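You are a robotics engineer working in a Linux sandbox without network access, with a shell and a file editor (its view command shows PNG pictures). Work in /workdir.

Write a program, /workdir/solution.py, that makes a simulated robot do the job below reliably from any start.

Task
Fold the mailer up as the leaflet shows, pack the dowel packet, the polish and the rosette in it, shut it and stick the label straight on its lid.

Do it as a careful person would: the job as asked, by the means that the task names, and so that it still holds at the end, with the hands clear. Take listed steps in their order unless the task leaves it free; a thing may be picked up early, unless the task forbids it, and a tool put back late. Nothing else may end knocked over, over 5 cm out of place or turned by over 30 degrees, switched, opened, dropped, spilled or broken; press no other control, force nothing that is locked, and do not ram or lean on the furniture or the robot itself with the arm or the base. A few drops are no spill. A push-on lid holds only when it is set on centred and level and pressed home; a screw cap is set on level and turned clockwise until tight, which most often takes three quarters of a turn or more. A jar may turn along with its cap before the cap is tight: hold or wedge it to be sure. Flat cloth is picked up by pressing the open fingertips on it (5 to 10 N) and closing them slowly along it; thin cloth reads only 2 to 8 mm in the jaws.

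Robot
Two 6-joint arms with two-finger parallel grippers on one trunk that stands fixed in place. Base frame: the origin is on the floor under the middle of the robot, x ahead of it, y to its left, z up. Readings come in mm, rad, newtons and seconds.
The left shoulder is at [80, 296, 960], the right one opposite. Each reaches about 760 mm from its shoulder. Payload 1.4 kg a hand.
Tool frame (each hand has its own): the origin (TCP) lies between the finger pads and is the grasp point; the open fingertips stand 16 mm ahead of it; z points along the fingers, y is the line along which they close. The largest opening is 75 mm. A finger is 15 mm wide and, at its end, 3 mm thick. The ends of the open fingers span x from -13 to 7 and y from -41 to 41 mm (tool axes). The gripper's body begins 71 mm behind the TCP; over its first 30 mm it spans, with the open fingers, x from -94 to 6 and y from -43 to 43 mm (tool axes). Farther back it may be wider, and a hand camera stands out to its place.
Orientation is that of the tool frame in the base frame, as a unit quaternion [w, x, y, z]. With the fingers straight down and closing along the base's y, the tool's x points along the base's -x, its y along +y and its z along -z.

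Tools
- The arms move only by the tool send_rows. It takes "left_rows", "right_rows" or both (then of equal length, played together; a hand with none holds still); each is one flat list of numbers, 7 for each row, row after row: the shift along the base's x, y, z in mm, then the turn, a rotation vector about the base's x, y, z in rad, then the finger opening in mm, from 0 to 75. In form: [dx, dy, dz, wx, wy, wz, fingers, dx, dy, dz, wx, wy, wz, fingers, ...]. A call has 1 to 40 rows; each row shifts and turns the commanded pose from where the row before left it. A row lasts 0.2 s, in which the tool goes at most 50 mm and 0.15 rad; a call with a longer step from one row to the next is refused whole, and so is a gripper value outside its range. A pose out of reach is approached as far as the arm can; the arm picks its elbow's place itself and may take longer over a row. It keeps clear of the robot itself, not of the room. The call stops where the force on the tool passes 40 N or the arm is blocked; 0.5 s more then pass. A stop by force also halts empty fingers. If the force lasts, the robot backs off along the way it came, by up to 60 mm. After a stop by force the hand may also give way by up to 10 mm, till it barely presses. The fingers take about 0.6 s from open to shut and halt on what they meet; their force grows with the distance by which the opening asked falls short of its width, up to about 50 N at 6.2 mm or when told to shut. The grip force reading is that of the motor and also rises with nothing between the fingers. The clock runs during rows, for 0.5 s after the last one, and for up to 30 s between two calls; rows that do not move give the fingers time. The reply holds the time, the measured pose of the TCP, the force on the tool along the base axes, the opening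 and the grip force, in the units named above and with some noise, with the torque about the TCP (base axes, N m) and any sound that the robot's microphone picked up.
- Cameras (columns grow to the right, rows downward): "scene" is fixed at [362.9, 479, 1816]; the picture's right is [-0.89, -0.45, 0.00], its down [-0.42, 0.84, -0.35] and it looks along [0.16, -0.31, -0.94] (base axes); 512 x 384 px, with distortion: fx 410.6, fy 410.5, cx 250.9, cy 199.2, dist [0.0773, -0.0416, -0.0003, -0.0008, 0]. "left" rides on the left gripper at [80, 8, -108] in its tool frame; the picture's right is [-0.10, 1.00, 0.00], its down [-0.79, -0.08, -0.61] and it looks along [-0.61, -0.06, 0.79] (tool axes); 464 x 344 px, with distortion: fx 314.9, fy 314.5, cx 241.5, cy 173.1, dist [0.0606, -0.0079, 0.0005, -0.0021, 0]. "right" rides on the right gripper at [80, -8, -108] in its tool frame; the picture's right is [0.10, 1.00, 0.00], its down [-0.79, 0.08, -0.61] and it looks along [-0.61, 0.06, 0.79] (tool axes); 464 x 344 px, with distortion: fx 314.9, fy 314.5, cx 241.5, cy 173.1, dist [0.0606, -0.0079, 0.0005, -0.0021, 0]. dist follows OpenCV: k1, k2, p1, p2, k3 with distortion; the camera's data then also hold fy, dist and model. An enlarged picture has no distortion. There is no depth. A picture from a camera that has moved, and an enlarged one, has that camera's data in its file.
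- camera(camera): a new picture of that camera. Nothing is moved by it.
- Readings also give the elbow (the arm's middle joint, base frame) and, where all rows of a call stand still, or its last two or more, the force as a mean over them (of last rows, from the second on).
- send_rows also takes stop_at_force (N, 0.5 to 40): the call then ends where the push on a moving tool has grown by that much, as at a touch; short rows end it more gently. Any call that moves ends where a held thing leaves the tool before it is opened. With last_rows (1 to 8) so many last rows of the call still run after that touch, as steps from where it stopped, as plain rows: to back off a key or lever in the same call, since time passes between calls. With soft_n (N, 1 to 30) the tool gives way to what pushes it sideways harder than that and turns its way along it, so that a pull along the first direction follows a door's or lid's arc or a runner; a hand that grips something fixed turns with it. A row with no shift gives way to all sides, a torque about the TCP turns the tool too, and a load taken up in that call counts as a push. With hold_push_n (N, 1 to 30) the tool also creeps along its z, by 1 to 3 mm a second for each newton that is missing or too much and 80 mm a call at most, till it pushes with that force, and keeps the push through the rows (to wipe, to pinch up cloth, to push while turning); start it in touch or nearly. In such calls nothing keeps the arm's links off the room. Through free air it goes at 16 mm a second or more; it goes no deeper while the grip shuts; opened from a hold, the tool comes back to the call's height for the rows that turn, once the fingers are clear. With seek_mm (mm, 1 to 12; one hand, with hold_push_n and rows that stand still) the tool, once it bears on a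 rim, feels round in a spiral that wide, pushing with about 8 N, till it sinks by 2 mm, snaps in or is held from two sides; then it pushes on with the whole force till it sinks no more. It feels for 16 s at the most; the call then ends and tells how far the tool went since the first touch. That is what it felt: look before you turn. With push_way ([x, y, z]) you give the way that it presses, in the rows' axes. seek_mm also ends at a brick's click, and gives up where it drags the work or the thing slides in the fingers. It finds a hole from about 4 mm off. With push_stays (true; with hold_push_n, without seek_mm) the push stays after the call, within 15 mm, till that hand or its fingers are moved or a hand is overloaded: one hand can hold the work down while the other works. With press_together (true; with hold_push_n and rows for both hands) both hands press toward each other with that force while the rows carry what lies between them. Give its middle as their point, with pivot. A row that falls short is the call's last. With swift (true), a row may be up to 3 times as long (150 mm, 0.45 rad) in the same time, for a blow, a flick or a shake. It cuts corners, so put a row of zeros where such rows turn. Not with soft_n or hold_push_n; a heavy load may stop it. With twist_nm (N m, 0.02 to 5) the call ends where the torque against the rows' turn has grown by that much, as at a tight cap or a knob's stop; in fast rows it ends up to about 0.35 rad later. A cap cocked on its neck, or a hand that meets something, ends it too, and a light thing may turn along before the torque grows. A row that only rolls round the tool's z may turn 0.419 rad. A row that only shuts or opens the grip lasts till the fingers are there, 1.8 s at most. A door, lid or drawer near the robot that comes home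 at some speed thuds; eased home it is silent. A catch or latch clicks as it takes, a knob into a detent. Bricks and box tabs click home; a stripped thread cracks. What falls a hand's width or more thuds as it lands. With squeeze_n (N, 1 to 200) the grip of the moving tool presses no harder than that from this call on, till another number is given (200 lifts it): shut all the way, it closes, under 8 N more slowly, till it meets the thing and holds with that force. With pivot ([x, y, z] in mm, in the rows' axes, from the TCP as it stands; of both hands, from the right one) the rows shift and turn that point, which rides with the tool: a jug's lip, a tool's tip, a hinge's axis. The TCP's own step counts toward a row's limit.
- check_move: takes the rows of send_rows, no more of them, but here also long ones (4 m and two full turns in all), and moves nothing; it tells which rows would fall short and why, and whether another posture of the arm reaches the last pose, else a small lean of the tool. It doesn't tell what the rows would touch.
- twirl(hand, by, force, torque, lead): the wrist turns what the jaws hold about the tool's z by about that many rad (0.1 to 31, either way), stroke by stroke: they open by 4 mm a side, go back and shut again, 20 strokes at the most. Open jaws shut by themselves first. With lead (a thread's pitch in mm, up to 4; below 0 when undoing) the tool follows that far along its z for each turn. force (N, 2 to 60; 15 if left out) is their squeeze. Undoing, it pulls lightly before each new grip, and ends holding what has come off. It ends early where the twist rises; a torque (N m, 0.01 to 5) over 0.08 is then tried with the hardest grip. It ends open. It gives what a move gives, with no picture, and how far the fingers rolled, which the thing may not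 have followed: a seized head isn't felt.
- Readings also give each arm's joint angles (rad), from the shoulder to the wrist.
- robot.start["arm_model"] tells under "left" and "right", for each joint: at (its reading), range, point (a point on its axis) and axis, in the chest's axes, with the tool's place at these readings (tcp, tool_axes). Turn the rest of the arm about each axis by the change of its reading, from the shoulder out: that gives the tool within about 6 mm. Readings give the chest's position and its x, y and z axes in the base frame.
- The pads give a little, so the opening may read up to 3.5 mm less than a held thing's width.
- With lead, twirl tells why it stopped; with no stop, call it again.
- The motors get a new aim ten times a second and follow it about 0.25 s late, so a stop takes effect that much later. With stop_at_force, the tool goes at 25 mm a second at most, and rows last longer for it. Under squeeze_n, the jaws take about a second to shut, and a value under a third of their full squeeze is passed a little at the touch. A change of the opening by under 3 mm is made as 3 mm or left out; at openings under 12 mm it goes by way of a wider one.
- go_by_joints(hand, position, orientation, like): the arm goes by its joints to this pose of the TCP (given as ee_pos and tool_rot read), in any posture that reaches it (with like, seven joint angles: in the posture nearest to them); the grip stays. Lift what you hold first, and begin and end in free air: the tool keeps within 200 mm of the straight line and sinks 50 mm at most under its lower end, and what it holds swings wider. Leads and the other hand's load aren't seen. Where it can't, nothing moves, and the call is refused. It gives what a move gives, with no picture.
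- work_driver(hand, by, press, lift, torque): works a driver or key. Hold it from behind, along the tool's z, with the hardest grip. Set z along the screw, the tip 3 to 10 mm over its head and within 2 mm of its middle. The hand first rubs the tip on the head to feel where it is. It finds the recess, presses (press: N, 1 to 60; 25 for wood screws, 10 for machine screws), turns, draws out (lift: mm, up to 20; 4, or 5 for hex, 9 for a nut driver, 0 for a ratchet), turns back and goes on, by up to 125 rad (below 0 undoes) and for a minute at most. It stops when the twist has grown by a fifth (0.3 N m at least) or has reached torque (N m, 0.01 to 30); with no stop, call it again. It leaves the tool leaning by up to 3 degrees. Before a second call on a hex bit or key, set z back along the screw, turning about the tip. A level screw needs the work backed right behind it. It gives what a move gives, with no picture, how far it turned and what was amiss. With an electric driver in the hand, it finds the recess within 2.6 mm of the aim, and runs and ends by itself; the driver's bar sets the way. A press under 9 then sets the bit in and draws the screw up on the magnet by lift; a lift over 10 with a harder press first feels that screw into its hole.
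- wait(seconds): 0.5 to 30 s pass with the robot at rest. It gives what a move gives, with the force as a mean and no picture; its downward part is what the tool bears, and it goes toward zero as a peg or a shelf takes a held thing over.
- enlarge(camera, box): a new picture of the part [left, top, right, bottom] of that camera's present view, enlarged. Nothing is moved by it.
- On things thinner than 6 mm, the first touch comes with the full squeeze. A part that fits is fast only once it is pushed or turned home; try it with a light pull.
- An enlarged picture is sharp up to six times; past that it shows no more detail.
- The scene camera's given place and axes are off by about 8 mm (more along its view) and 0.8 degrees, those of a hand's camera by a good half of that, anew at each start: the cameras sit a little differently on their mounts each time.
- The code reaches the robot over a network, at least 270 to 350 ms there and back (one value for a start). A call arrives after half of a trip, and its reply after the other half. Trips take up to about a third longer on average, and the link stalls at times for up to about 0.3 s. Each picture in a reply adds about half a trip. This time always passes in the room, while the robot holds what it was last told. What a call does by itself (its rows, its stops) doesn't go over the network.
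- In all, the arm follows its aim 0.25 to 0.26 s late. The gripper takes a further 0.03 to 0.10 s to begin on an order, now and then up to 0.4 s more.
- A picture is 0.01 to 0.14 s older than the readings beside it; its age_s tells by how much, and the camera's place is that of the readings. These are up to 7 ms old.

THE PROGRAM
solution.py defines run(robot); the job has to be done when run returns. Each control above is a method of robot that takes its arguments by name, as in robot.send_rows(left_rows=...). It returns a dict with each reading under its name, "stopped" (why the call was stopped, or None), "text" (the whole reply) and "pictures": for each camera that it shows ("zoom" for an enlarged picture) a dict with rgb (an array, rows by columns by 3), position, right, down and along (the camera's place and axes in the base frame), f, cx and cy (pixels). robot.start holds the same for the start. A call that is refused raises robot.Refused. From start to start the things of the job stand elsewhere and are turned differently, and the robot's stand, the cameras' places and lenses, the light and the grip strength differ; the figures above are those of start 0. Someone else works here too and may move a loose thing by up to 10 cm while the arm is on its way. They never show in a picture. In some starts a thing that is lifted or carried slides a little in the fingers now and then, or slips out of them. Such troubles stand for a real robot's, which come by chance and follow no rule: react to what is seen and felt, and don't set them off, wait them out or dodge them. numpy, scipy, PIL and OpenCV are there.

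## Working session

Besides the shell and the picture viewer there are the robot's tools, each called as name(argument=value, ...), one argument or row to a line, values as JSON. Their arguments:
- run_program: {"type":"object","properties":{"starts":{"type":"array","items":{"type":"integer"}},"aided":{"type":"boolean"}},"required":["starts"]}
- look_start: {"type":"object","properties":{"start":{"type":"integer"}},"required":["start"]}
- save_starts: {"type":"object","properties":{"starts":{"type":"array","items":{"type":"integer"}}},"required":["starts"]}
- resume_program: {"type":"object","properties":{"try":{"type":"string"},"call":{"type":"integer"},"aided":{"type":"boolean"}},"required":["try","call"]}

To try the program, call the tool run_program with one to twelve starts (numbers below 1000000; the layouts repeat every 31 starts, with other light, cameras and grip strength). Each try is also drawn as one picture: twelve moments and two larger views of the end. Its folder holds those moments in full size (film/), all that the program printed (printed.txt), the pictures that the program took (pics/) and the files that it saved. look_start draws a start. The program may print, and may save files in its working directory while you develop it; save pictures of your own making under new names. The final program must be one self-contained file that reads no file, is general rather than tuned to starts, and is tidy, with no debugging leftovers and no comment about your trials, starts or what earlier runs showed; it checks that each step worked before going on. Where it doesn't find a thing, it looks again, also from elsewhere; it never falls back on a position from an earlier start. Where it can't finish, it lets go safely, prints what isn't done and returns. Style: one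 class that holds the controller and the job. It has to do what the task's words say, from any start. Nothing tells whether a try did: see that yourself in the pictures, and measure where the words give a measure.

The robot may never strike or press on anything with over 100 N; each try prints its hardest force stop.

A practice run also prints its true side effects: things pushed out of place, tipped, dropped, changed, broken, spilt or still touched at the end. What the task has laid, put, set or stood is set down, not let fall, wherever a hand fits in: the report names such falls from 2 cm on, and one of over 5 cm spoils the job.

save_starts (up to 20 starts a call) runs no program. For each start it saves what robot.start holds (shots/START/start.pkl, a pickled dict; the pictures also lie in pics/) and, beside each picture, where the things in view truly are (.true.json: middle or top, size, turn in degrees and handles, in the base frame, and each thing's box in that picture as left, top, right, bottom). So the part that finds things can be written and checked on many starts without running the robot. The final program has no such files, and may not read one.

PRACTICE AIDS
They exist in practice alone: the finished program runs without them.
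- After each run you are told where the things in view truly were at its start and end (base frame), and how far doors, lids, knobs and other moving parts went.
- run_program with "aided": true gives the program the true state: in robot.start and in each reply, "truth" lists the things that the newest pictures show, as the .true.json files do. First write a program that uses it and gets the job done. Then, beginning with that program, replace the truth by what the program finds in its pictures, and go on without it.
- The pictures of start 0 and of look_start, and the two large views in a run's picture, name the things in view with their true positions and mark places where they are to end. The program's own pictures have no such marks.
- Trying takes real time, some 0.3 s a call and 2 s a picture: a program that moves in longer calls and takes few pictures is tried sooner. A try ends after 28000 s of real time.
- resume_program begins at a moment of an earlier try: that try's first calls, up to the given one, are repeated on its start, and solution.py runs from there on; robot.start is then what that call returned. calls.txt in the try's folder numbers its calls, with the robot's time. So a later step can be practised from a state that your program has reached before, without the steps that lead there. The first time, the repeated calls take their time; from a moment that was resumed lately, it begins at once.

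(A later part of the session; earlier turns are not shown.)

```bash
cd /workdir/dev; sed -n 322,452p src/10_head.py; sed -n 1,32p src/50_plan.py
```

```text
        R, t = frames[panel["parent"]]
        folded = R @ turn(panel["axis"], angles[name])
        frames[name] = folded, t + (R - folded) @ panel["hinge"]
    return frames


def card_points(angles):
    return np.concatenate([PANELS[name]["points"] @ R.T + t for name, (R, t) in panel_frames(angles).items()])


def placed(angles, name, point):
    """Where a point of a panel, given in the flat blank's frame, has got to."""
    R, t = panel_frames(angles)[name]
    return R @ point + t


def touching(angles, name, point, R, lead):
    """Where a pad's tip is when its finger touches a panel's face near a point on it, and the way that it pushes.

    The finger is the one on the side of the tool's y given by lead; with lead 0 the fingers are shut."""
    (axes, shift), face = panel_frames(angles)[name], -1 if point[2] else 1
    finger = np.concatenate([FINGER * [1, side, 1] for side in ([lead] if lead else [1, -1])]) @ R.T @ axes
    depth = (face * finger[over(name, finger + point), 2]).max(initial=0)
    return axes @ (point - face * depth * Z) + shift, face * axes[:, 2]


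def sole(R, opening=0.0):
    """How far the fingers' lowest corner lies below the middle of their tips, for one or many sets of axes."""
    return -(np.concatenate([FINGER * [1, s, 1] + s * opening / 2 * Y for s in (1, -1)]) @ R[..., 2, :].T).min(0)


def finger_gap(card, tips, Rs, openings):
    """How near the fingers come to a tree of the card's points, up to 7 mm, in one or many poses."""
    local = np.concatenate([FINGER * [1, s, 1] + np.multiply.outer(openings, [s * Y / 2]) for s in (1, -1)], -2)
    return card.query(tips[..., None, :] + local @ Rs.swapaxes(-1, -2), distance_upper_bound=7)[0].min(-1, initial=7)


def limited(v, most):
    return v * min(1, most / (np.linalg.norm(v) + 1e-9))


def span(rest):
    """How far a crease that rests at an angle bends on before it gives way."""
    return max(rest, 0) * (1 / KEEPS - 1) + GIVE


def spring(name, rest, angle):
    """The moment with which a crease resists at an angle."""
    return PANELS[name]["moment"] * np.clip((angle - rest) / span(rest), 0.02, 1)


def sprung(angle):
    """The angle to which a crease springs back from this one."""
    return KEEPS * (angle - GIVE)


def bowed(angles, names, point, push):
    """The angles of the creases between a push on a point and the crease that it works on."""
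    panels = {name: PANELS[name] for name in names}
    return {name: angles[name] + span(angles[name]) * min(push * (point - p["hinge"]) @ p["out"] / p["moment"], 1)
            for name, p in panels.items()}


def needed_press(holds, tips, forces):
    """How hard each of some points must be held down, for the mailer neither to slide nor to tip under these pushes."""
    twist = np.abs(cross(tips - holds[:, None], forces)[..., 2]) / np.where(np.abs(holds[:, :1]) < 93.2, 90, 45)
    press = (forces[:, 2] + (np.linalg.norm(forces[:, :2], axis=1) + twist) / 0.55).max(1)
    for way, edge in ((X, 93.2), (-X, 93.2), (Y, 51.6), (-Y, 51.6)):
        tipping = (forces[:, 2] * (edge - tips @ way) + forces @ way * tips[:, 2]).max()
        lever = edge - holds @ way
        hinged = tipping + forces[:, 2].max() * 60 * (lever < -53) - 65
        press = np.maximum(press, np.where(lever > 0, (tipping - 50) / np.maximum(lever, 1), hinged))
    return press


def side_wall(side, outer, bend):
    """A side wall's three angles, from the first and the sum of the other two."""
    top = np.interp(bend, (0, 75, 180), (0, 72, 86))
    return {f"{side} outer wall": outer, f"{side} wall top": top, f"{side} inner wall": bend - top}


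def bend_of(angles, side):
    return angles[f"{side} wall top"] + angles[f"{side} inner wall"]


def row_and_ears(side):
    return [f"{side} {part}" for part in ("outer wall", "back ear", "front ear")]


def locked(angles, side):
    return angles[f"{side} outer wall"] > 80 and bend_of(angles, side) > 160


def pushed_back(angles):
    """The folds with an open lid as far back as a hand that reaches under it may push it."""
    return {**angles, "lid": 23} if 23 < angles["lid"] < 50 else angles


def stop(tip, R, opening=0.0, folds=None, force=0 * Z):
    """A pose on a hand's way in the box's frame, with the folds that have changed by then and the push it takes."""
    return dict(tip=tip, R=R, opening=opening, folds=folds or {}, force=force)


def shifted(way, shift):
    return [{**s, "tip": s["tip"] + shift} for s in way]


def fold(name, lay_out, action, *outcomes):
    """A step of the folding: its name, what lays out its work, its action, and the angles that should or may come of it."""
    return name, lay_out, action, outcomes


def cast(origin, directions, frames):
    """The panel that each ray meets first (-1 for none), and how far off."""
    first, distance = np.full(len(directions), -1), np.full(len(directions), 1e5)
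    for name, (R, t) in frames.items():
        o, d = (origin - t) @ R, directions @ R
        far = ((CARD if o[2] > CARD / 2 else 0) - o[2]) / np.where(d[:, 2] == 0, 1e-9, d[:, 2])
        hit = over(name, o + far[:, None] * d) & (far > 0) & (far < distance)
        first[hit], distance[hit] = NAMES.index(name), far[hit]
    return first, distance


def box_frame(place):
    return turn(Z, place[2]), vec(place[0], place[1], TABLE)


class Failure(Exception):
    """A step that could not be done."""



    # ---------------------------------------------------------------- planning

    def lay_out(self, angles, creases, script, choices, *holds):
        """All ways to work on some creases, one for each (drawback, settings), and all holds for the other hand.

        Ways in which the fingers come near card that these creases do not carry count as worse."""
        ways = [script(*settings) for _, *settings in choices]
        cards = [card_points({**angles, **s["folds"]}) for s in ways[0]]
        work = {key: np.array([[s[key] for s in way] for way in ways], float) for key in ("tip", "R", "opening", "force")}
        gap, carried = np.full(len(ways), 7.0), np.any([RIDES[name] for name in creases], 0)[SOURCE]
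        for i, card in enumerate(cards):
            card = cKDTree(card[~carried & (card[:, 2] > 2 * CARD)])
            gap = np.minimum(gap, finger_gap(card, *(work[key][:, i] for key in ("tip", "R", "opening"))))
        return dict(work, settings=choices, ways=ways, cards=[cKDTree(card) for card in cards], hands=list(SIDES), unheld=0, gap=gap,
                    cost=[choice[0] for choice in choices] + (7 - gap) ** 2, holds=holds and self.clear_of(holds, cards))

    @staticmethod
    def presses(areas, height=CARD, count=12000):
        """Ways to press on one of some areas, each given by its x and y limits and its drawback; and their level."""
        rng = np.random.default_rng(1)
        opening = rng.choice((0.0, 36.0, 62.0), count)
        angles = rng.uniform((0, -58, -180), (360, 58, 180), (count, 3))
        angles[opening > 0, 2] = 0
        Rs = Rotation.from_euler("ZYZ", angles, degrees=True).as_matrix() @ DOWN
        area, half = np.array(areas, float)[rng.integers(len(areas), size=count)], np.abs(Rs[:, :2, 1].T * opening / 2).T
        low, high = np.sort(area[:, :4].reshape(-1, 2, 2)).transpose(2, 0, 1) + [half, -half]
        tips = np.c_[low + rng.random((count, 2)) * (high - low), height + sole(Rs)]
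        holds = dict(tip=np.stack([tips, tips + 10 * Z - 35 * Rs[..., 2]], 1), R=np.stack([Rs, Rs], 1),
                     opening=np.c_[opening, opening], cost=np.abs(angles[:, 1]) / 15 + area[:, 4] + 2 * (opening == 0),
                     pressed=np.ones(count))
        return {key: value[(high >= low).all(1)] for key, value in holds.items()}, height + 6
```

```bash
cd /workdir/dev; cat src/70_do.py
```

```text
    # ---------------------------------------------------------------- working on the card

    def at(self, tip, R=None, opening=None, force=None, **_):
        """A stop for a move, from its values in the box's frame."""
        M, origin = box_frame(self.place)
        pushes = force is not None and force.any()
        return origin + M @ tip, None if R is None else M @ R, opening, M @ force if pushes else None

    def tip(self, hand):
        M, origin = box_frame(self.place)
        return (self.pose(hand)[0] - origin) @ M

    def touch_down(self, hand, tip):
        """Lower the fingers till they bear on what lies at about this place; tells how much higher they are."""
        self.move(hand, self.at(tip + 8 * Z), step=12, exact=3)
        self.move(hand, self.at(tip + 3 * Z), exact=1.2)
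        self.move(hand, self.at(tip, force=-3 * Z), self.at(tip, force=-5 * Z))
        self.st(hand, "touch")
        return (self.tip(hand)[2] - tip[2]) * Z

    def take_hold(self, hand, hold, force):
        """Press the mailer down with a force or, with none, clamp it or prop it."""
        tip = hold["tip"]
        if force:
            self.move(hand, self.at(tip + 5 * Z), step=12, exact=2.5)
            if not self.move(hand, *(self.at(tip, force=-share * force * Z) for share in (0, 0.3, 0.6, 1)), step=6):
                raise Failure(f"the {hand} hand cannot hold the mailer down")
        elif hold["opening"] == CLAMP:
            if self.move(hand, self.at(tip), step=12, exact=1.5):
                self.move(hand, (None, None, 0), rest=2)
            if not 0.8 < self.width(hand) < 15:
                raise Failure(f"the {hand} hand missed its hold")
        else:
            self.move(hand, self.at(tip + 10 * Y), step=12, exact=1.5)
            self.move(hand, self.at(tip), step=3, rest=2)

    def let_go(self, hand, hold):
        if hold[0]["opening"] == CLAMP:
            self.move(hand, (None, None, CLAMP), rest=1)
        self.move(hand, self.at(hold[0]["tip"] + 4 * Z), self.at(**hold[1]), step=12)

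    def follow(self, hand, way, extra=None):
        """Go along a way stop by stop, adding to an extra push where the fingers lag; tells how many stops were reached."""
        extra = 0 * Z if extra is None else extra
        for i, s in enumerate(way):
            for again in (True, False):
                free = self.move(hand, self.at(**{**s, "force": s["force"] + extra}), step=12)
                self.st(hand, f"{[round(a) for a in s['folds'].values()]} plan {s['force'].round(1)} extra {extra.round(1)}")
                self.watch()
                lag = s["tip"] - self.tip(hand)
                if np.linalg.norm(lag) > (26 if free and again else 17 if free or again else 7):
                    return i
                J = box_frame(self.place)[0].T @ self.true_pose(hand, self.aim[hand])[2][:3]
                extra[:] = limited(extra + 0.7 * np.linalg.solve(J / STIFFNESS @ J.T + 0.3 * np.eye(3), lag), 3)
                if np.linalg.norm(lag) < (3 if s is way[-1] or not free else 12):
                    break
        return len(way)

    def swing(self, hand, way):
        self.move(hand, self.at(**way[1]), step=12, exact=1.5)
        reached = self.follow(hand, way[2:])
        self.peek()
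        self.retrace(hand, way[:reached + 3])

    def sweep(self, hand, way):
        """Push a stiff flap round, the harder the less it yields, and keep up with the holding hand as that gives way."""
        def target(s):
            held, axes = self.pose(OTHER[hand])
            return rest + (held - rest) * [1, 1, 0] + exp(log(axes @ rest_axes.T) * Z) @ (self.at(**s)[0] - rest)

        (rest, rest_axes), extra = self.pose(OTHER[hand]), 0 * Z
        self.move(hand, self.at(**way[1]), step=12, exact=1.5)
        self.move(hand, self.at(way[2]["tip"]))
        for i in range(3, len(way)):
            _, R, _, force = self.at(**way[i])
            spin = cross(unit(self.at(**way[i - 1])[3]), unit(force))
            extra = exp(spin) @ extra
            for _ in range(4):
                self.move(hand, (target(way[i]), R, 0, force + extra), step=12)
                lag = cross(unit(spin), cross(target(way[i]) - self.pose(hand)[0], unit(spin)))
                outward = unit(cross(force, spin))
                self.st(hand, f"{[round(a) for a in way[i]['folds'].values()]} plan {way[i]['force'].round(1)} extra {(extra @ box_frame(self.place)[0]).round(1)} lag {lag @ unit(force):.1f}/{np.linalg.norm(lag):.1f} held {((target(way[i]) - self.at(**way[i])[0]) @ box_frame(self.place)[0]).round(1)}")
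                self.watch()
                extra = limited(extra + 0.12 * lag - outward * max((extra + 0.12 * lag) @ outward - 0.8, 0), 4)
                if lag @ unit(force) < 3:
                    break
            if lag @ unit(force) < -13:
                return self.move(hand, (self.pose(hand)[0] - 60 * R[:, 2],), step=10)
            if lag @ unit(force) > 10:
                break
        self.peek()
        self.retrace(hand, way[:i + 1])

    def retrace(self, hand, way):
        """Go back along a way, so that the card springs back gently."""
        self.move(hand, *(self.at(**{**s, "force": None}) for s in way[-2::-1]), step=25)

    def crease(self, hand, way):
        self.move(hand, self.at(**way[1]), step=12, exact=1.5)
        reached = self.follow(hand, way[2:-2])
        if reached < len(way) - 7:
            return self.retrace(hand, way[:reached + 3])
        self.move(hand, *(self.at(**s) for s in way[-2:]), step=10)
        self.peek()

    def roll(self, hand, way):
        """The jaws rise as they close on the double wall, so that its tab clears the base, and pinch it till it clicks."""
        self.move(hand, self.at(**way[1]), step=12, exact=1.5)
        inward, clicks = np.sign(way[6]["force"]) * X, self.clicks
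        reached = self.follow(hand, way[2:6] + shifted(way[6:7], 6 * inward))
        way = shifted(way, np.clip((self.tip(hand) - way[6]["tip"]) @ inward - 1, -2, 5) * inward)
        reached += self.follow(hand, way[7:-4]) if reached == 5 else 0
        if reached < len(way) - 7:
            tip, R = self.pose(hand)
            return self.move(hand, (tip, None, 74), (tip - 60 * R[:, 2],), step=8)
        self.move(hand, *(self.at(**s) for s in way[-4:-1]), step=2.5, rest=1, squeeze_n=20)
        for pinch in range(3):
            self.move(hand, (None, None, 0), rest=4, squeeze_n=20)
            self.st(hand, "pinched")
            self.peek()
            self.move(hand, self.at(self.tip(hand), force=-4 * Z), rest=2, step=3, squeeze_n=8)
            self.move(hand, self.at(self.tip(hand)), (None, None, 15), step=1.5, rest=2)
            self.st(hand, "eased")
            self.peek()
            if self.clicks > clicks:
                break
            self.move(hand, self.at(self.tip(hand) + 5 * Z, None, 18), step=3)
        self.move(hand, (None, None, way[-1]["opening"]), self.at(**way[-1]), step=8)

    def scoop(self, hand, way):
        way = shifted(way, self.touch_down(hand, way[1]["tip"]))
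        self.move(hand, self.at(way[2]["tip"], force=1.3 * way[2]["force"] - 3 * Z), step=3, rest=2)
        self.st(hand, "loaded")
        self.move(hand, *(self.at(**s) for s in way[2:]), step=5, rest=2)
        self.st(hand, "up")
        self.peek()
        self.move(hand, self.at(way[-1]["tip"]), self.at(way[-1]["tip"] - 25 * unit(way[2]["force"])), step=8)

    def lift_by_notch(self, hand, way):
        """The notch is round, so the spread fingers keep pushing into it."""
        way = shifted(way, self.touch_down(hand, way[1]["tip"]))
        self.move(hand, self.at(way[2]["tip"], None, way[2]["opening"], way[2]["force"] - 2 * Z), step=3, rest=1)
        self.st(hand, "spread")
        self.move(hand, *(self.at(**s) for s in way[3:]), step=6, rest=1)
        self.st(hand, "lifted")
        self.peek()
        self.move(hand, *(self.at(**{**s, "force": None}) for s in way[-2:4:-1]))
        self.move(hand, (None, None, 0), rest=1)
        self.move(hand, self.at(self.tip(hand) + vec(0, -25, 25)))

    def squeeze_in(self, hand, way):
        """Take the tuck past the front wall, keeping up with the mailer as it yields; tells how far it has, or None."""
        extra, shift, i = 0 * Z, 0 * Z, 3
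        for look in range(10 * (self.follow(hand, way[:4], extra) == 4)):
            shift, tuck = self.wedged(hand, shift, way[i]["folds"])
            lag = way[i]["tip"] + shift - self.tip(hand)
            shift, i = shift - lag * X, i + (np.linalg.norm(lag[1:]) < 4 + look / 3)
            if tuck > 75 and i == len(way):
                return shift
            if tuck <= 75 or not self.follow(hand, shifted([way[i]], shift), extra):
                break
        return None

    def enter(self, hand, way):
        """One finger keeps the lid down while the other lets go of the tuck; if that stays inside, the lid is pressed home."""
        self.move(hand, self.at(**way[1]), step=12, exact=1.5)
        shift = self.squeeze_in(hand, way[2:9])
        if shift is not None and self.follow(hand, shifted(way[9:11], shift)) and self.wedged(hand, shift, way[10]["folds"])[1] > 86:
            self.follow(hand, shifted(way[11:], shift))
            self.move(hand, self.at(way[-1]["tip"] + shift, force=-6 * Z), rest=3)
            self.peek()
        self.move(hand, self.at(self.tip(hand), None, 70), self.at(self.tip(hand) + vec(0, -8, 25)), step=6)
        self.move(hand, self.at(**{**way[0], "opening": 70}))

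    def fetch(self, name, grip):
        """Take a thing off the table with the right hand, unless it has been moved; tells whether it is held."""
        middle = self.things[name]["middle"]
        tip, R = grip_pose(middle * [1, 1, 0] + TABLE * Z, *grip)
        self.go("right", tip + 70 * Z, R, 75)
        self.move("right", (tip + 38 * Z,), exact=2)
        pic = self.look("right")
        seen = self.find_things(pic).get(name)
        aside = np.linalg.norm(cross(unit(seen["middle"] - pic["at"]), middle - pic["at"])) if seen else np.inf
        self.note("before", name, aside, seen and ((seen["middle"] - middle).round(1), seen["match"]))
        if aside < 10 or self.tries[f"pack the {name}"] % 3 == 2 and not 16 < aside < np.inf:
            self.move("right", (tip + 20 * Z,), (tip,), step=8, exact=2)
            self.st("right", "round it")
            if self.pose("right")[0][2] - tip[2] < 6:
                self.move("right", (None, None, 0), rest=3, squeeze_n=11)
                self.st("right", "gripped")
            if not self.holding(name):
                self.move("right", (None, None, 75), rest=1)
        self.move("right", (tip + 70 * Z,), step=10)
        return self.holding(name)

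    def put_back(self, thing, grip):
        tip, R = grip_pose(thing["middle"] * [1, 1, 0] + TABLE * Z, *grip)
        self.go("right", tip + 70 * Z, R, load=28)
        self.move("right", (tip,), step=8, exact=2)
        self.move("right", (None, None, 75), rest=2)
        self.move("right", (tip + 70 * Z,))

    def holding(self, name):
        return any(size and -6 < self.width("right") - size < 5 for size in THINGS[name][:2])

    def set_down(self, name, plan):
        """Carry a thing into the tray and let go of it, unless it has slipped from the fingers."""
        way, (x, y, *_, yaw) = plan["way"], plan["settings"][1:]
        self.go("right", *self.at(**way[0])[:2], load=28)
        self.refine("right")
        self.move("right", self.at(way[1]["tip"]), exact=1.5)
        if not self.holding(name):
            return
        self.move("right", *(self.at(s["tip"]) for s in way[2:]), step=8, exact=2)
        self.st("right", "down")
        self.peek()
        self.packed[name] = block((x, y), THINGS[name], yaw) + (CARD - TABLE) * Z
        self.move("right", (None, None, self.width("right") + 9), rest=3)
        self.move("right", *(self.at(s["tip"]) for s in way[-2::-1]), step=8)

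    def peel(self, hand, grip):
        """Take the label by its free end and peel it off the feeder; tells whether it is off."""
        tips, R = self.peel_way(*grip)
        self.go(hand, tips[0], R, 34)
        self.move(hand, (tips[1],), exact=2)
        self.move(hand, (tips[2],), step=8, exact=1.5)
        self.move(hand, (tips[3], None, 0), step=2.2, rest=3)
        self.st(hand, "pinched")
        self.move(hand, *((tip,) for tip in tips[4:]), step=5)
        self.st(hand, "peeled")
        left = self.find_label(self.zoom(self.label[0], 330))
        return self.width(hand) > 0.15 or left is None or np.linalg.norm(left[0] - self.label[0]) > 10

    def lay(self, plan):
        """See how the label sits in the fingers and lay it on; the other hand keeps it down while the sticky finger leaves it."""
        hand, hold, (_, side, grip) = plan["hand"], plan["hold"], plan["settings"]
        self.note("plan", hand, plan["settings"], plan["score"], hold[0]["tip"], hold[0]["R"][:, 2], hold[0]["R"][:, 1], hold[0]["opening"], plan["press"])
        self.go(hand, *self.at(**plan["way"][0])[:2], load=70)
        self.refine(hand)
        self.move(hand, self.at(**plan["way"][1]), exact=1.5)
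        way = self.lay_way(side, grip, *self.held_label(hand, side))
        for s in way[1:6]:
            self.move(hand, self.at(**s), step=5, exact=None if s is way[5] else 1.5)
        self.carried = {}
        self.peek()
        try:
            self.go(OTHER[hand], *self.at(**hold[1])[:3])
            self.take_hold(OTHER[hand], hold[0], plan["press"])
            self.st(OTHER[hand], "hold")
            self.peek()
        finally:
            self.move(hand, self.at(**way[6]), step=3, rest=2)
            self.st(hand, "opened")
            self.move(hand, self.at(**way[7]), step=4)
            self.st(hand, "back")
            self.peek()
            self.move(hand, self.at(**way[8]))
        self.let_go(OTHER[hand], hold)

    def dab(self, hand, way):
        for s in way[1:-1]:
            self.move(hand, self.at(s["tip"] + 8 * Z), exact=3)
            self.move(hand, *(self.at(s["tip"], force=-force * Z) for force in (0, 3, 5)), step=4, rest=3)
            self.st(hand, "dab")
            self.move(hand, self.at(s["tip"] + 12 * Z), step=6)
        self.move(hand, self.at(**way[-1]))

    def carry_out(self, plan, action):
        """One hand holds the card, if need be, while the other works."""
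        hand, hold = plan["hand"], plan.get("hold")
        self.note("plan", hand, plan["settings"], plan["score"], *((hold[0]["tip"], hold[0]["R"][:, 2], hold[0]["R"][:, 1], hold[0]["opening"], plan["press"]) if hold else ()))
        self.park(*SIDES)
        if hold:
            self.go(OTHER[hand], *self.at(**hold[1])[:3])
            self.refine(OTHER[hand])
        try:
            if hold:
                self.take_hold(OTHER[hand], hold[0], plan["press"])
                self.st(OTHER[hand], "hold")
            self.go(hand, *self.at(**plan["way"][0])[:3])
            self.refine(hand)
            action(hand, plan["way"])
            self.park(hand)
        finally:
            if hold:
                self.let_go(OTHER[hand], hold)

    def find_slot(self, hand, tip):
        """Set a finger down beside a slot and rub across that till it drops in; tells how much higher it then is, or None."""
        level = self.touch_down(hand, tip + vec(-6, 0, CARD)) + CARD * Z
        for x, y in ((6, 0), (-6, 3), (6, -3), (-8, -5), (8, 5)):
            marks = [vec(-x, y, 0), vec(x, y, 0)]
            self.move(hand, *(self.at(tip + level + mark, force=vec(x / 12, 0, -2.5)) for mark in marks), step=2, rest=1)
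            self.st(hand, "rubbed")
            if (height := self.tip(hand)[2] - tip[2]) < level[2] - 1.7:
                return height * Z
        return None

    def slide(self, hand, grip, path):
        """Take the mailer by a handle and slide it through a row of places."""
        tip, R, push = grip["tip"], grip["R"], grip["force"]
        clamped, behind = not push.any(), -14 * push * [1, 1, 0]
        self.park(OTHER[hand])
        self.go(hand, *self.at(tip + behind - 45 * R[:, 2], R, grip["opening"])[:3])
        self.refine(hand)
        if push[2]:
            level = self.find_slot(hand, tip)
            held, tip = level is not None, tip + (0 if level is None else level)
            self.closeup(hand)
        else:
            held = self.move(hand, self.at(tip + behind), step=12, exact=1.2)
        if held and clamped:
            self.move(hand, (None, None, 0), rest=2)
        path = uniform_filter1d(np.r_[[self.place], path[1:], path[-1:]], 3, axis=0, mode="nearest")
        for first in range(1, len(path), 4):
            if not held or self.width(hand) < 0.8 or push[2] and self.tip(hand)[2] > tip[2] + 2.2:
                break
            stops = []
            for place in path[first:first + 4]:
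                before, self.place = self.at(tip)[0], place
                there, axes = self.at(tip, R)[:2]
                stops.append((there, axes, None, limited(there - before, 0.7) - 1.4 * Z if push[2] else None))
            self.move(hand, *stops, step=10)
            self.st(hand, "slid")
        if held:
            self.place = self.place + (self.pose(hand)[0] - self.at(tip)[0]) * [1, 1, 0]
        tip = self.tip(hand)
        self.move(hand, self.at(tip + behind, None, grip["opening"]), rest=1)
        self.move(hand, self.at(tip + behind - 35 * R[:, 2]))
```

```bash
cd /workdir/dev; cat src/80_job.py
```

```text
    # ---------------------------------------------------------------- the job

    def look_round(self):
        """Find the things that are still to be packed, and all else that is in the way."""
        self.park(*SIDES)
        pic = self.look()
        if self.label is None:
            self.note_label(self.find_label(pic))
        self.things.update({name: thing for name, thing in self.find_things(pic).items() if name not in self.packed})
        self.find_clutter(pic)

    def get_ready(self):
        """Find all things, and calibrate both arms and all cameras on the flat blank."""
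        self.park(*SIDES)
        self.sightings, self.fix = [], {hand: ARM_USUAL.copy() for hand in SIDES}
        self.place = self.find_blank(self.look())
        if self.place is None:
            raise Failure("the blank cannot be found")
        M, origin = box_frame(self.place)
        pic = self.zoom(origin + M @ BALANCE, 640)
        self.place = self.fit_edges([pic], (20, 14, 9, 6, 3, 2), (15, 5))["place"]
        self.note("sight", self.sight(pic), self.place)
        self.find_table(self.look())
        self.look_round()
        for hand in SIDES:
            self.survey(hand)
            self.park(hand)
            self.check_unmoved()
        self.label = None
        self.find_table(self.look())
        self.look_round()
        self.check()

    def next_folds(self, angles, best):
        """The folds that may come next: their names, their works, their actions, and what should or may come of them."""
        def end_height(name):
            face, reach, _ = ROWS[name]
            return placed(angles, face, (PANELS[name]["hinge"] + reach * PANELS[name]["out"]) * [1, 1, 0])[2]

        def swing(name, top):
            return fold(f"raise the {name}", partial(self.swing_work, angles, name, top), self.swing, {name: sprung(top)})

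        def side_fold(side):
            outer, bend = f"{side} outer wall", bend_of(angles, side)
            if bend >= 55:
                return fold(f"roll the {outer}", partial(self.roll_work, angles, side), self.roll,
                            side_wall(side, 89, 179), side_wall(side, 48, 115))
            if end_height(outer) < 7 and angles[outer] < 45:
                return fold(f"lift the {outer}", partial(self.scoop_work, angles, outer), self.scoop, {outer: 12})
            return fold(f"crease the {outer}", partial(self.crease_work, angles, side), self.crease,
                        side_wall(side, 18, 73), side_wall(side, 48, 20))

        if end_height("front wall") < 5.5:
            return [fold("lift the front wall", partial(self.notch_work, angles), self.lift_by_notch, {"front wall": 15})]
        if best["front wall"] < 33:
            return [swing("front wall", 88)]
        if end_height("back wall") < 8:
            return [fold("lift the lid", partial(self.scoop_work, angles, "back wall"), self.scoop, {"back wall": 0, "lid": 7})]
        if best["back wall"] < 82:
            return [swing("back wall", 158)]
        if best["front wall"] < 81:
            return [swing("front wall", 166)]
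        sides = [side for side in SIDES if not locked(angles, side)]
        ears = [fold(f"turn in the {ear}", partial(self.ear_work, angles, ear), self.swing, {ear: 92, PANELS[ear]["parent"]: 68})
                for ear in (f"{side} {end} ear" for side in sides for end in ("back", "front")) if angles[ear] < 72]
        walls = [fold(name, partial(self.upright_work, angles, wall), self.swing, {wall: 82})
                 for wall, least in (("back wall", 73), ("front wall", 76)) for name in [f"set the {wall} upright"]
                 if angles[wall] < least - 2 * self.tries[name] and len(sides) == 2]
        straight = [side for side in sides if bend_of(angles, side) < 55]
        failed = sum(self.tries[f"crease the {side} outer wall"] for side in straight)
        if straight and angles["back wall"] > self.upright(angles) + max(2.5 - 3 * failed, 0) + 2 * self.tries["lean the lid back"]:
            walls.append(fold("lean the lid back", partial(self.lean_work, angles), self.swing,
                              {"back wall": self.upright(angles) - 2}))
        return ears or walls or [side_fold(side) for side in straight or sides]

    def next_flaps(self, angles, best):
        """The folds that may come next on the lid. Only the spring of its tuck holds it shut, so that is bent sparingly."""
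        lowered, home = angles["lid"] + angles["back wall"] - 90, {"lid": 90, "tuck": 90, "back wall": 90}
        if lowered > 86 - self.tries["press the lid home"]:
            return []
        if lowered > 60:
            return [fold("press the lid home", partial(self.home_work, angles), self.swing, home)]
        if angles["tuck"] < 56 - 2 * self.tries["fold the tuck"] and min(angles[wing] for wing in LID_FLAPS[1:]) < 30:
            top = 122 + 4 * self.tries["fold the tuck"]
            return [fold("fold the tuck", partial(self.tuck_work, angles, top), self.sweep, {"tuck": 64})]
        wings = [fold(f"fold the {wing}", partial(self.wing_work, angles, wing), self.sweep, {wing: 92})
                 for wing in LID_FLAPS[1:] if angles[wing] < 84 - 2 * self.tries[f"fold the {wing}"]]
        return wings or [fold("put the tuck in", partial(self.enter_work, angles), self.enter, home, {"lid": 33, "tuck": 62})]

    def relocate(self, works):
        """Slide the mailer to where the first of these pieces of work can be done, and as many more as can be."""
        self.tries["slide"] += 1
        self.look_round()
        places, costs, first_leg = self.routes()
        best = self.best_place(works, places, costs)
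        if best is None:
            raise Failure("there is no place at which the hands reach the mailer")
        target = places[best]
        for _ in range(6):
            offsets = np.c_[places[:, :2] - target[:2], 3 * wrap(places[:, 2] - target[2])]
            leg = first_leg(np.linalg.norm(offsets, axis=1).argmin())
            self.note("target", target, leg and (leg[0], len(leg[2]), leg[2][-1]))
            if leg is None:
                return
            self.slide(*leg)
            self.check()
            if np.linalg.norm(np.r_[self.place[:2] - target[:2], 3 * wrap(self.place[2] - target[2])]) < 30:
                return
            places, costs, first_leg = self.routes()

    def outlook(self, next_folds, count=6):
        """The works of the folds ahead, if each comes out as it should."""
        angles, best, works = self.angles, self.best, []
        while len(works) < count and (folds := next_folds(angles, best)):
            works.append(folds[0][1]())
            angles = {**angles, **folds[0][3][0]}
            best = {name: max(best[name], angle) for name, angle in angles.items()}
        return works

    def fold_once(self, next_folds):
        """Make one of the next folds, or slide the mailer to where that can be done; tells whether any was left."""
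        self.best = {name: max(self.best[name], angle) for name, angle in self.angles.items()}
        folds = next_folds(self.angles, self.best)
        for name, lay_out, action, outcomes in folds:
            work = lay_out()
            work["cost"] += min(self.tries[name], 2) * self.rng.uniform(-2, 2, len(work["cost"]))
            plan = self.choose(work, self.place)
            self.note("fold", name, plan and plan["score"])
            if plan and plan["score"] > -12 - 10 * self.tries["slide"]:
                self.begin(name)
                self.carry_out(plan, action)
                self.mark("done")
                self.check(*outcomes)
                self.mark(name)
                return True
        if folds:
            self.relocate(self.outlook(next_folds))
            self.mark("relocated")
        return bool(folds)

    def shut_once(self):
        """With its tuck folded the mailer is hard to slide, so it first goes to where the whole lid can be worked on."""
        if not self.tries["fold the tuck"] and not self.tries["slide"]:
            works = self.outlook(self.next_flaps)
            if not all((plan := self.choose(work, self.place)) and plan["score"] > 4 for work in works):
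                self.relocate(works)
                self.mark("relocated")
        return self.fold_once(self.next_flaps)

    def begin(self, name):
        """Count a try at something, and give up what never comes out right."""
        self.tries[name] += 1
        self.tries["slide"] = 0
        if self.tries[name] > 9:
            raise Failure(f"it does not work to {name}")

    def search(self, hand, find, near):
        """What a function finds in a hand's pictures: first where it is thought to be, then all over the table."""
        spots = [vec(self.edge + x, y, TABLE) for x, y in ((120, -330), (320, -330), (320, -110), (120, -110), (220, 110))]
        for spot in spots if near is None else [near, near, *spots]:
            q, _, Rs = self.views(hand, spot, 15, (220, 320))
            if len(q):
                self.travel(hand, q[np.argmin(4 * Rs[:, 2, 2] + np.abs(q - self.aim[hand]).max(1))], 75)
                if found := find(self.look(hand)):
                    return found
        return None

    def locate(self, name):
        """Find a thing on the table from above, and then more exactly with the right hand's camera; tells whether it is there."""
        self.look_round()
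        self.note("from above", name, name in self.things and (self.things[name]["middle"].round(1), self.things[name]["yaw"], self.things[name]["match"]))
        found = self.search("right", lambda pic: self.find_things(pic).get(name), self.things.get(name, {}).get("middle"))
        self.note("from near", name, found and (found["middle"].round(1), found["yaw"], found["match"]), self.truth.get(name))
        if found:
            self.things[name] = found
            self.map_room()
        return bool(found)

    def pack(self, name):
        """One try at packing a thing; tells whether it is still to be packed."""
        if name in self.packed:
            return False
        if not self.locate(name):
            raise Failure(f"the {name} cannot be found")
        work = self.pack_work(self.angles, name)
        plan = self.choose(work, self.place)
        self.note("pack", name, plan and (plan["score"], plan["settings"]))
        if plan is None:
            self.relocate([work] + [self.pack_work(self.angles, other) for other in self.things if other != name])
            self.mark("relocated")
            return True
        self.begin(f"pack the {name}")
        grip = plan["settings"][5]
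        if self.fetch(name, grip):
            thing = self.things.pop(name)
            self.map_room()
            try:
                self.set_down(name, plan)
            finally:
                if name not in self.packed and self.holding(name):
                    self.put_back(thing, grip)
            self.check()
            self.mark("packed")
        return name not in self.packed

    def take_label(self):
        """One try at taking the label off its feeder, once the lid is within reach; tells whether it is still there."""
        self.look_round()
        if self.label:
            self.note_label(self.find_label(self.zoom(self.label[0], 330)))
        else:
            self.note_label(self.search("right", self.find_label, None))
        if not self.label:
            raise Failure("the label cannot be found")
        work = self.label_work(self.angles, *self.label_grips())
        plan = self.choose(work, self.place)
        if plan is None:
            self.relocate([work, self.dab_work(self.angles, LABEL_SPOT)])
            return True
        hand, grip = plan["hand"], plan["settings"][2]
        self.note("label", hand, plan["settings"], plan["score"], self.label, self.truth.get("label"))
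        self.begin("take the label")
        self.note_label(self.search(hand, self.find_label, self.label[0]))
        self.note("near", self.label)
        if self.peel(hand, grip):
            self.carried = {hand: grip}
        return not self.carried

    def lay_label(self):
        """One try at laying the label on the lid; tells whether it is still held."""
        if not self.carried:
            return False
        (hand, grip), = self.carried.items()
        work = self.label_work(self.angles, hand, [(0, grip)])
        plan = self.choose(work, self.place)
        if plan is None:
            self.relocate([work])
        else:
            self.lay(plan)
        return bool(self.carried)

    def label_on_lid(self):
        """The label's middle in the box's frame, and how far it is from straight."""
        self.check()
        M, origin = box_frame(self.place)
        found = self.find_label(self.zoom(origin + M @ LABEL_SPOT, 330), LABEL_SPOT[2])
        found = found or self.search("right", partial(self.find_label, height=LABEL_SPOT[2]), origin + M @ LABEL_SPOT)
        self.note("on lid", found and ((found[0] - origin) @ M, wrap(found[1] - self.place[2], 90)), self.truth.get("label"))
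        if not found or (np.abs((found[0] - origin) @ M)[:2] > (70, 25)).any():
            raise Failure("the label is not on the lid")
        return (found[0] - origin) @ M, wrap(found[1] - self.place[2], 90)

    def press_label(self):
        """One try at pressing the label on; tells whether that is still to be done."""
        work = self.dab_work(self.angles, self.label_on_lid()[0])
        plan = self.choose(work, self.place)
        if plan is None:
            self.relocate([work])
            return True
        self.carry_out(plan, self.dab)
        if abs(skew := self.label_on_lid()[1]) > 5:
            print(f"Not done: the label sits {abs(skew):.0f} degrees askew.")
        return False

    def persist(self, step):
        """Repeat a step while something is left of it; after a failure, take stock and try again."""
        failure, failures = None, 0
        while failures < 6:
            try:
                if failure and step != self.get_ready:
                    self.check()
                if self.tries["slide"] > 6:
                    raise Failure("the mailer cannot be slid to where the hands reach it")
                if not step():
                    return
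                failure = None
            except Failure as error:
                failure, failures = error, failures + 1
                self.note("FAILURE", error, self.where(error))
        raise failure

    def steps(self):
        return {"find the blank": self.get_ready, "fold up the tray": partial(self.fold_once, self.next_folds),
                **{f"pack the {name}": partial(self.pack, name) for name in THINGS},
                "shut the mailer": self.shut_once, "take the label": self.take_label,
                "lay it on the lid": self.lay_label, "press it on": self.press_label}

    def run(self):
        steps = self.steps()
        try:
            for name in list(steps):
                self.persist(steps[name])
                del steps[name]
                self.mark("STEP " + name)
        except Failure as failure:
            print(f"Not done: {', '.join(steps)}, because {failure}.")
        for hand in self.away[::-1]:
            try:
                self.park(hand)
            except Failure as failure:
                print(f"Not done: clear the {hand} hand away, because {failure}.")


def run(robot):
    MailerJob(robot).run()
```

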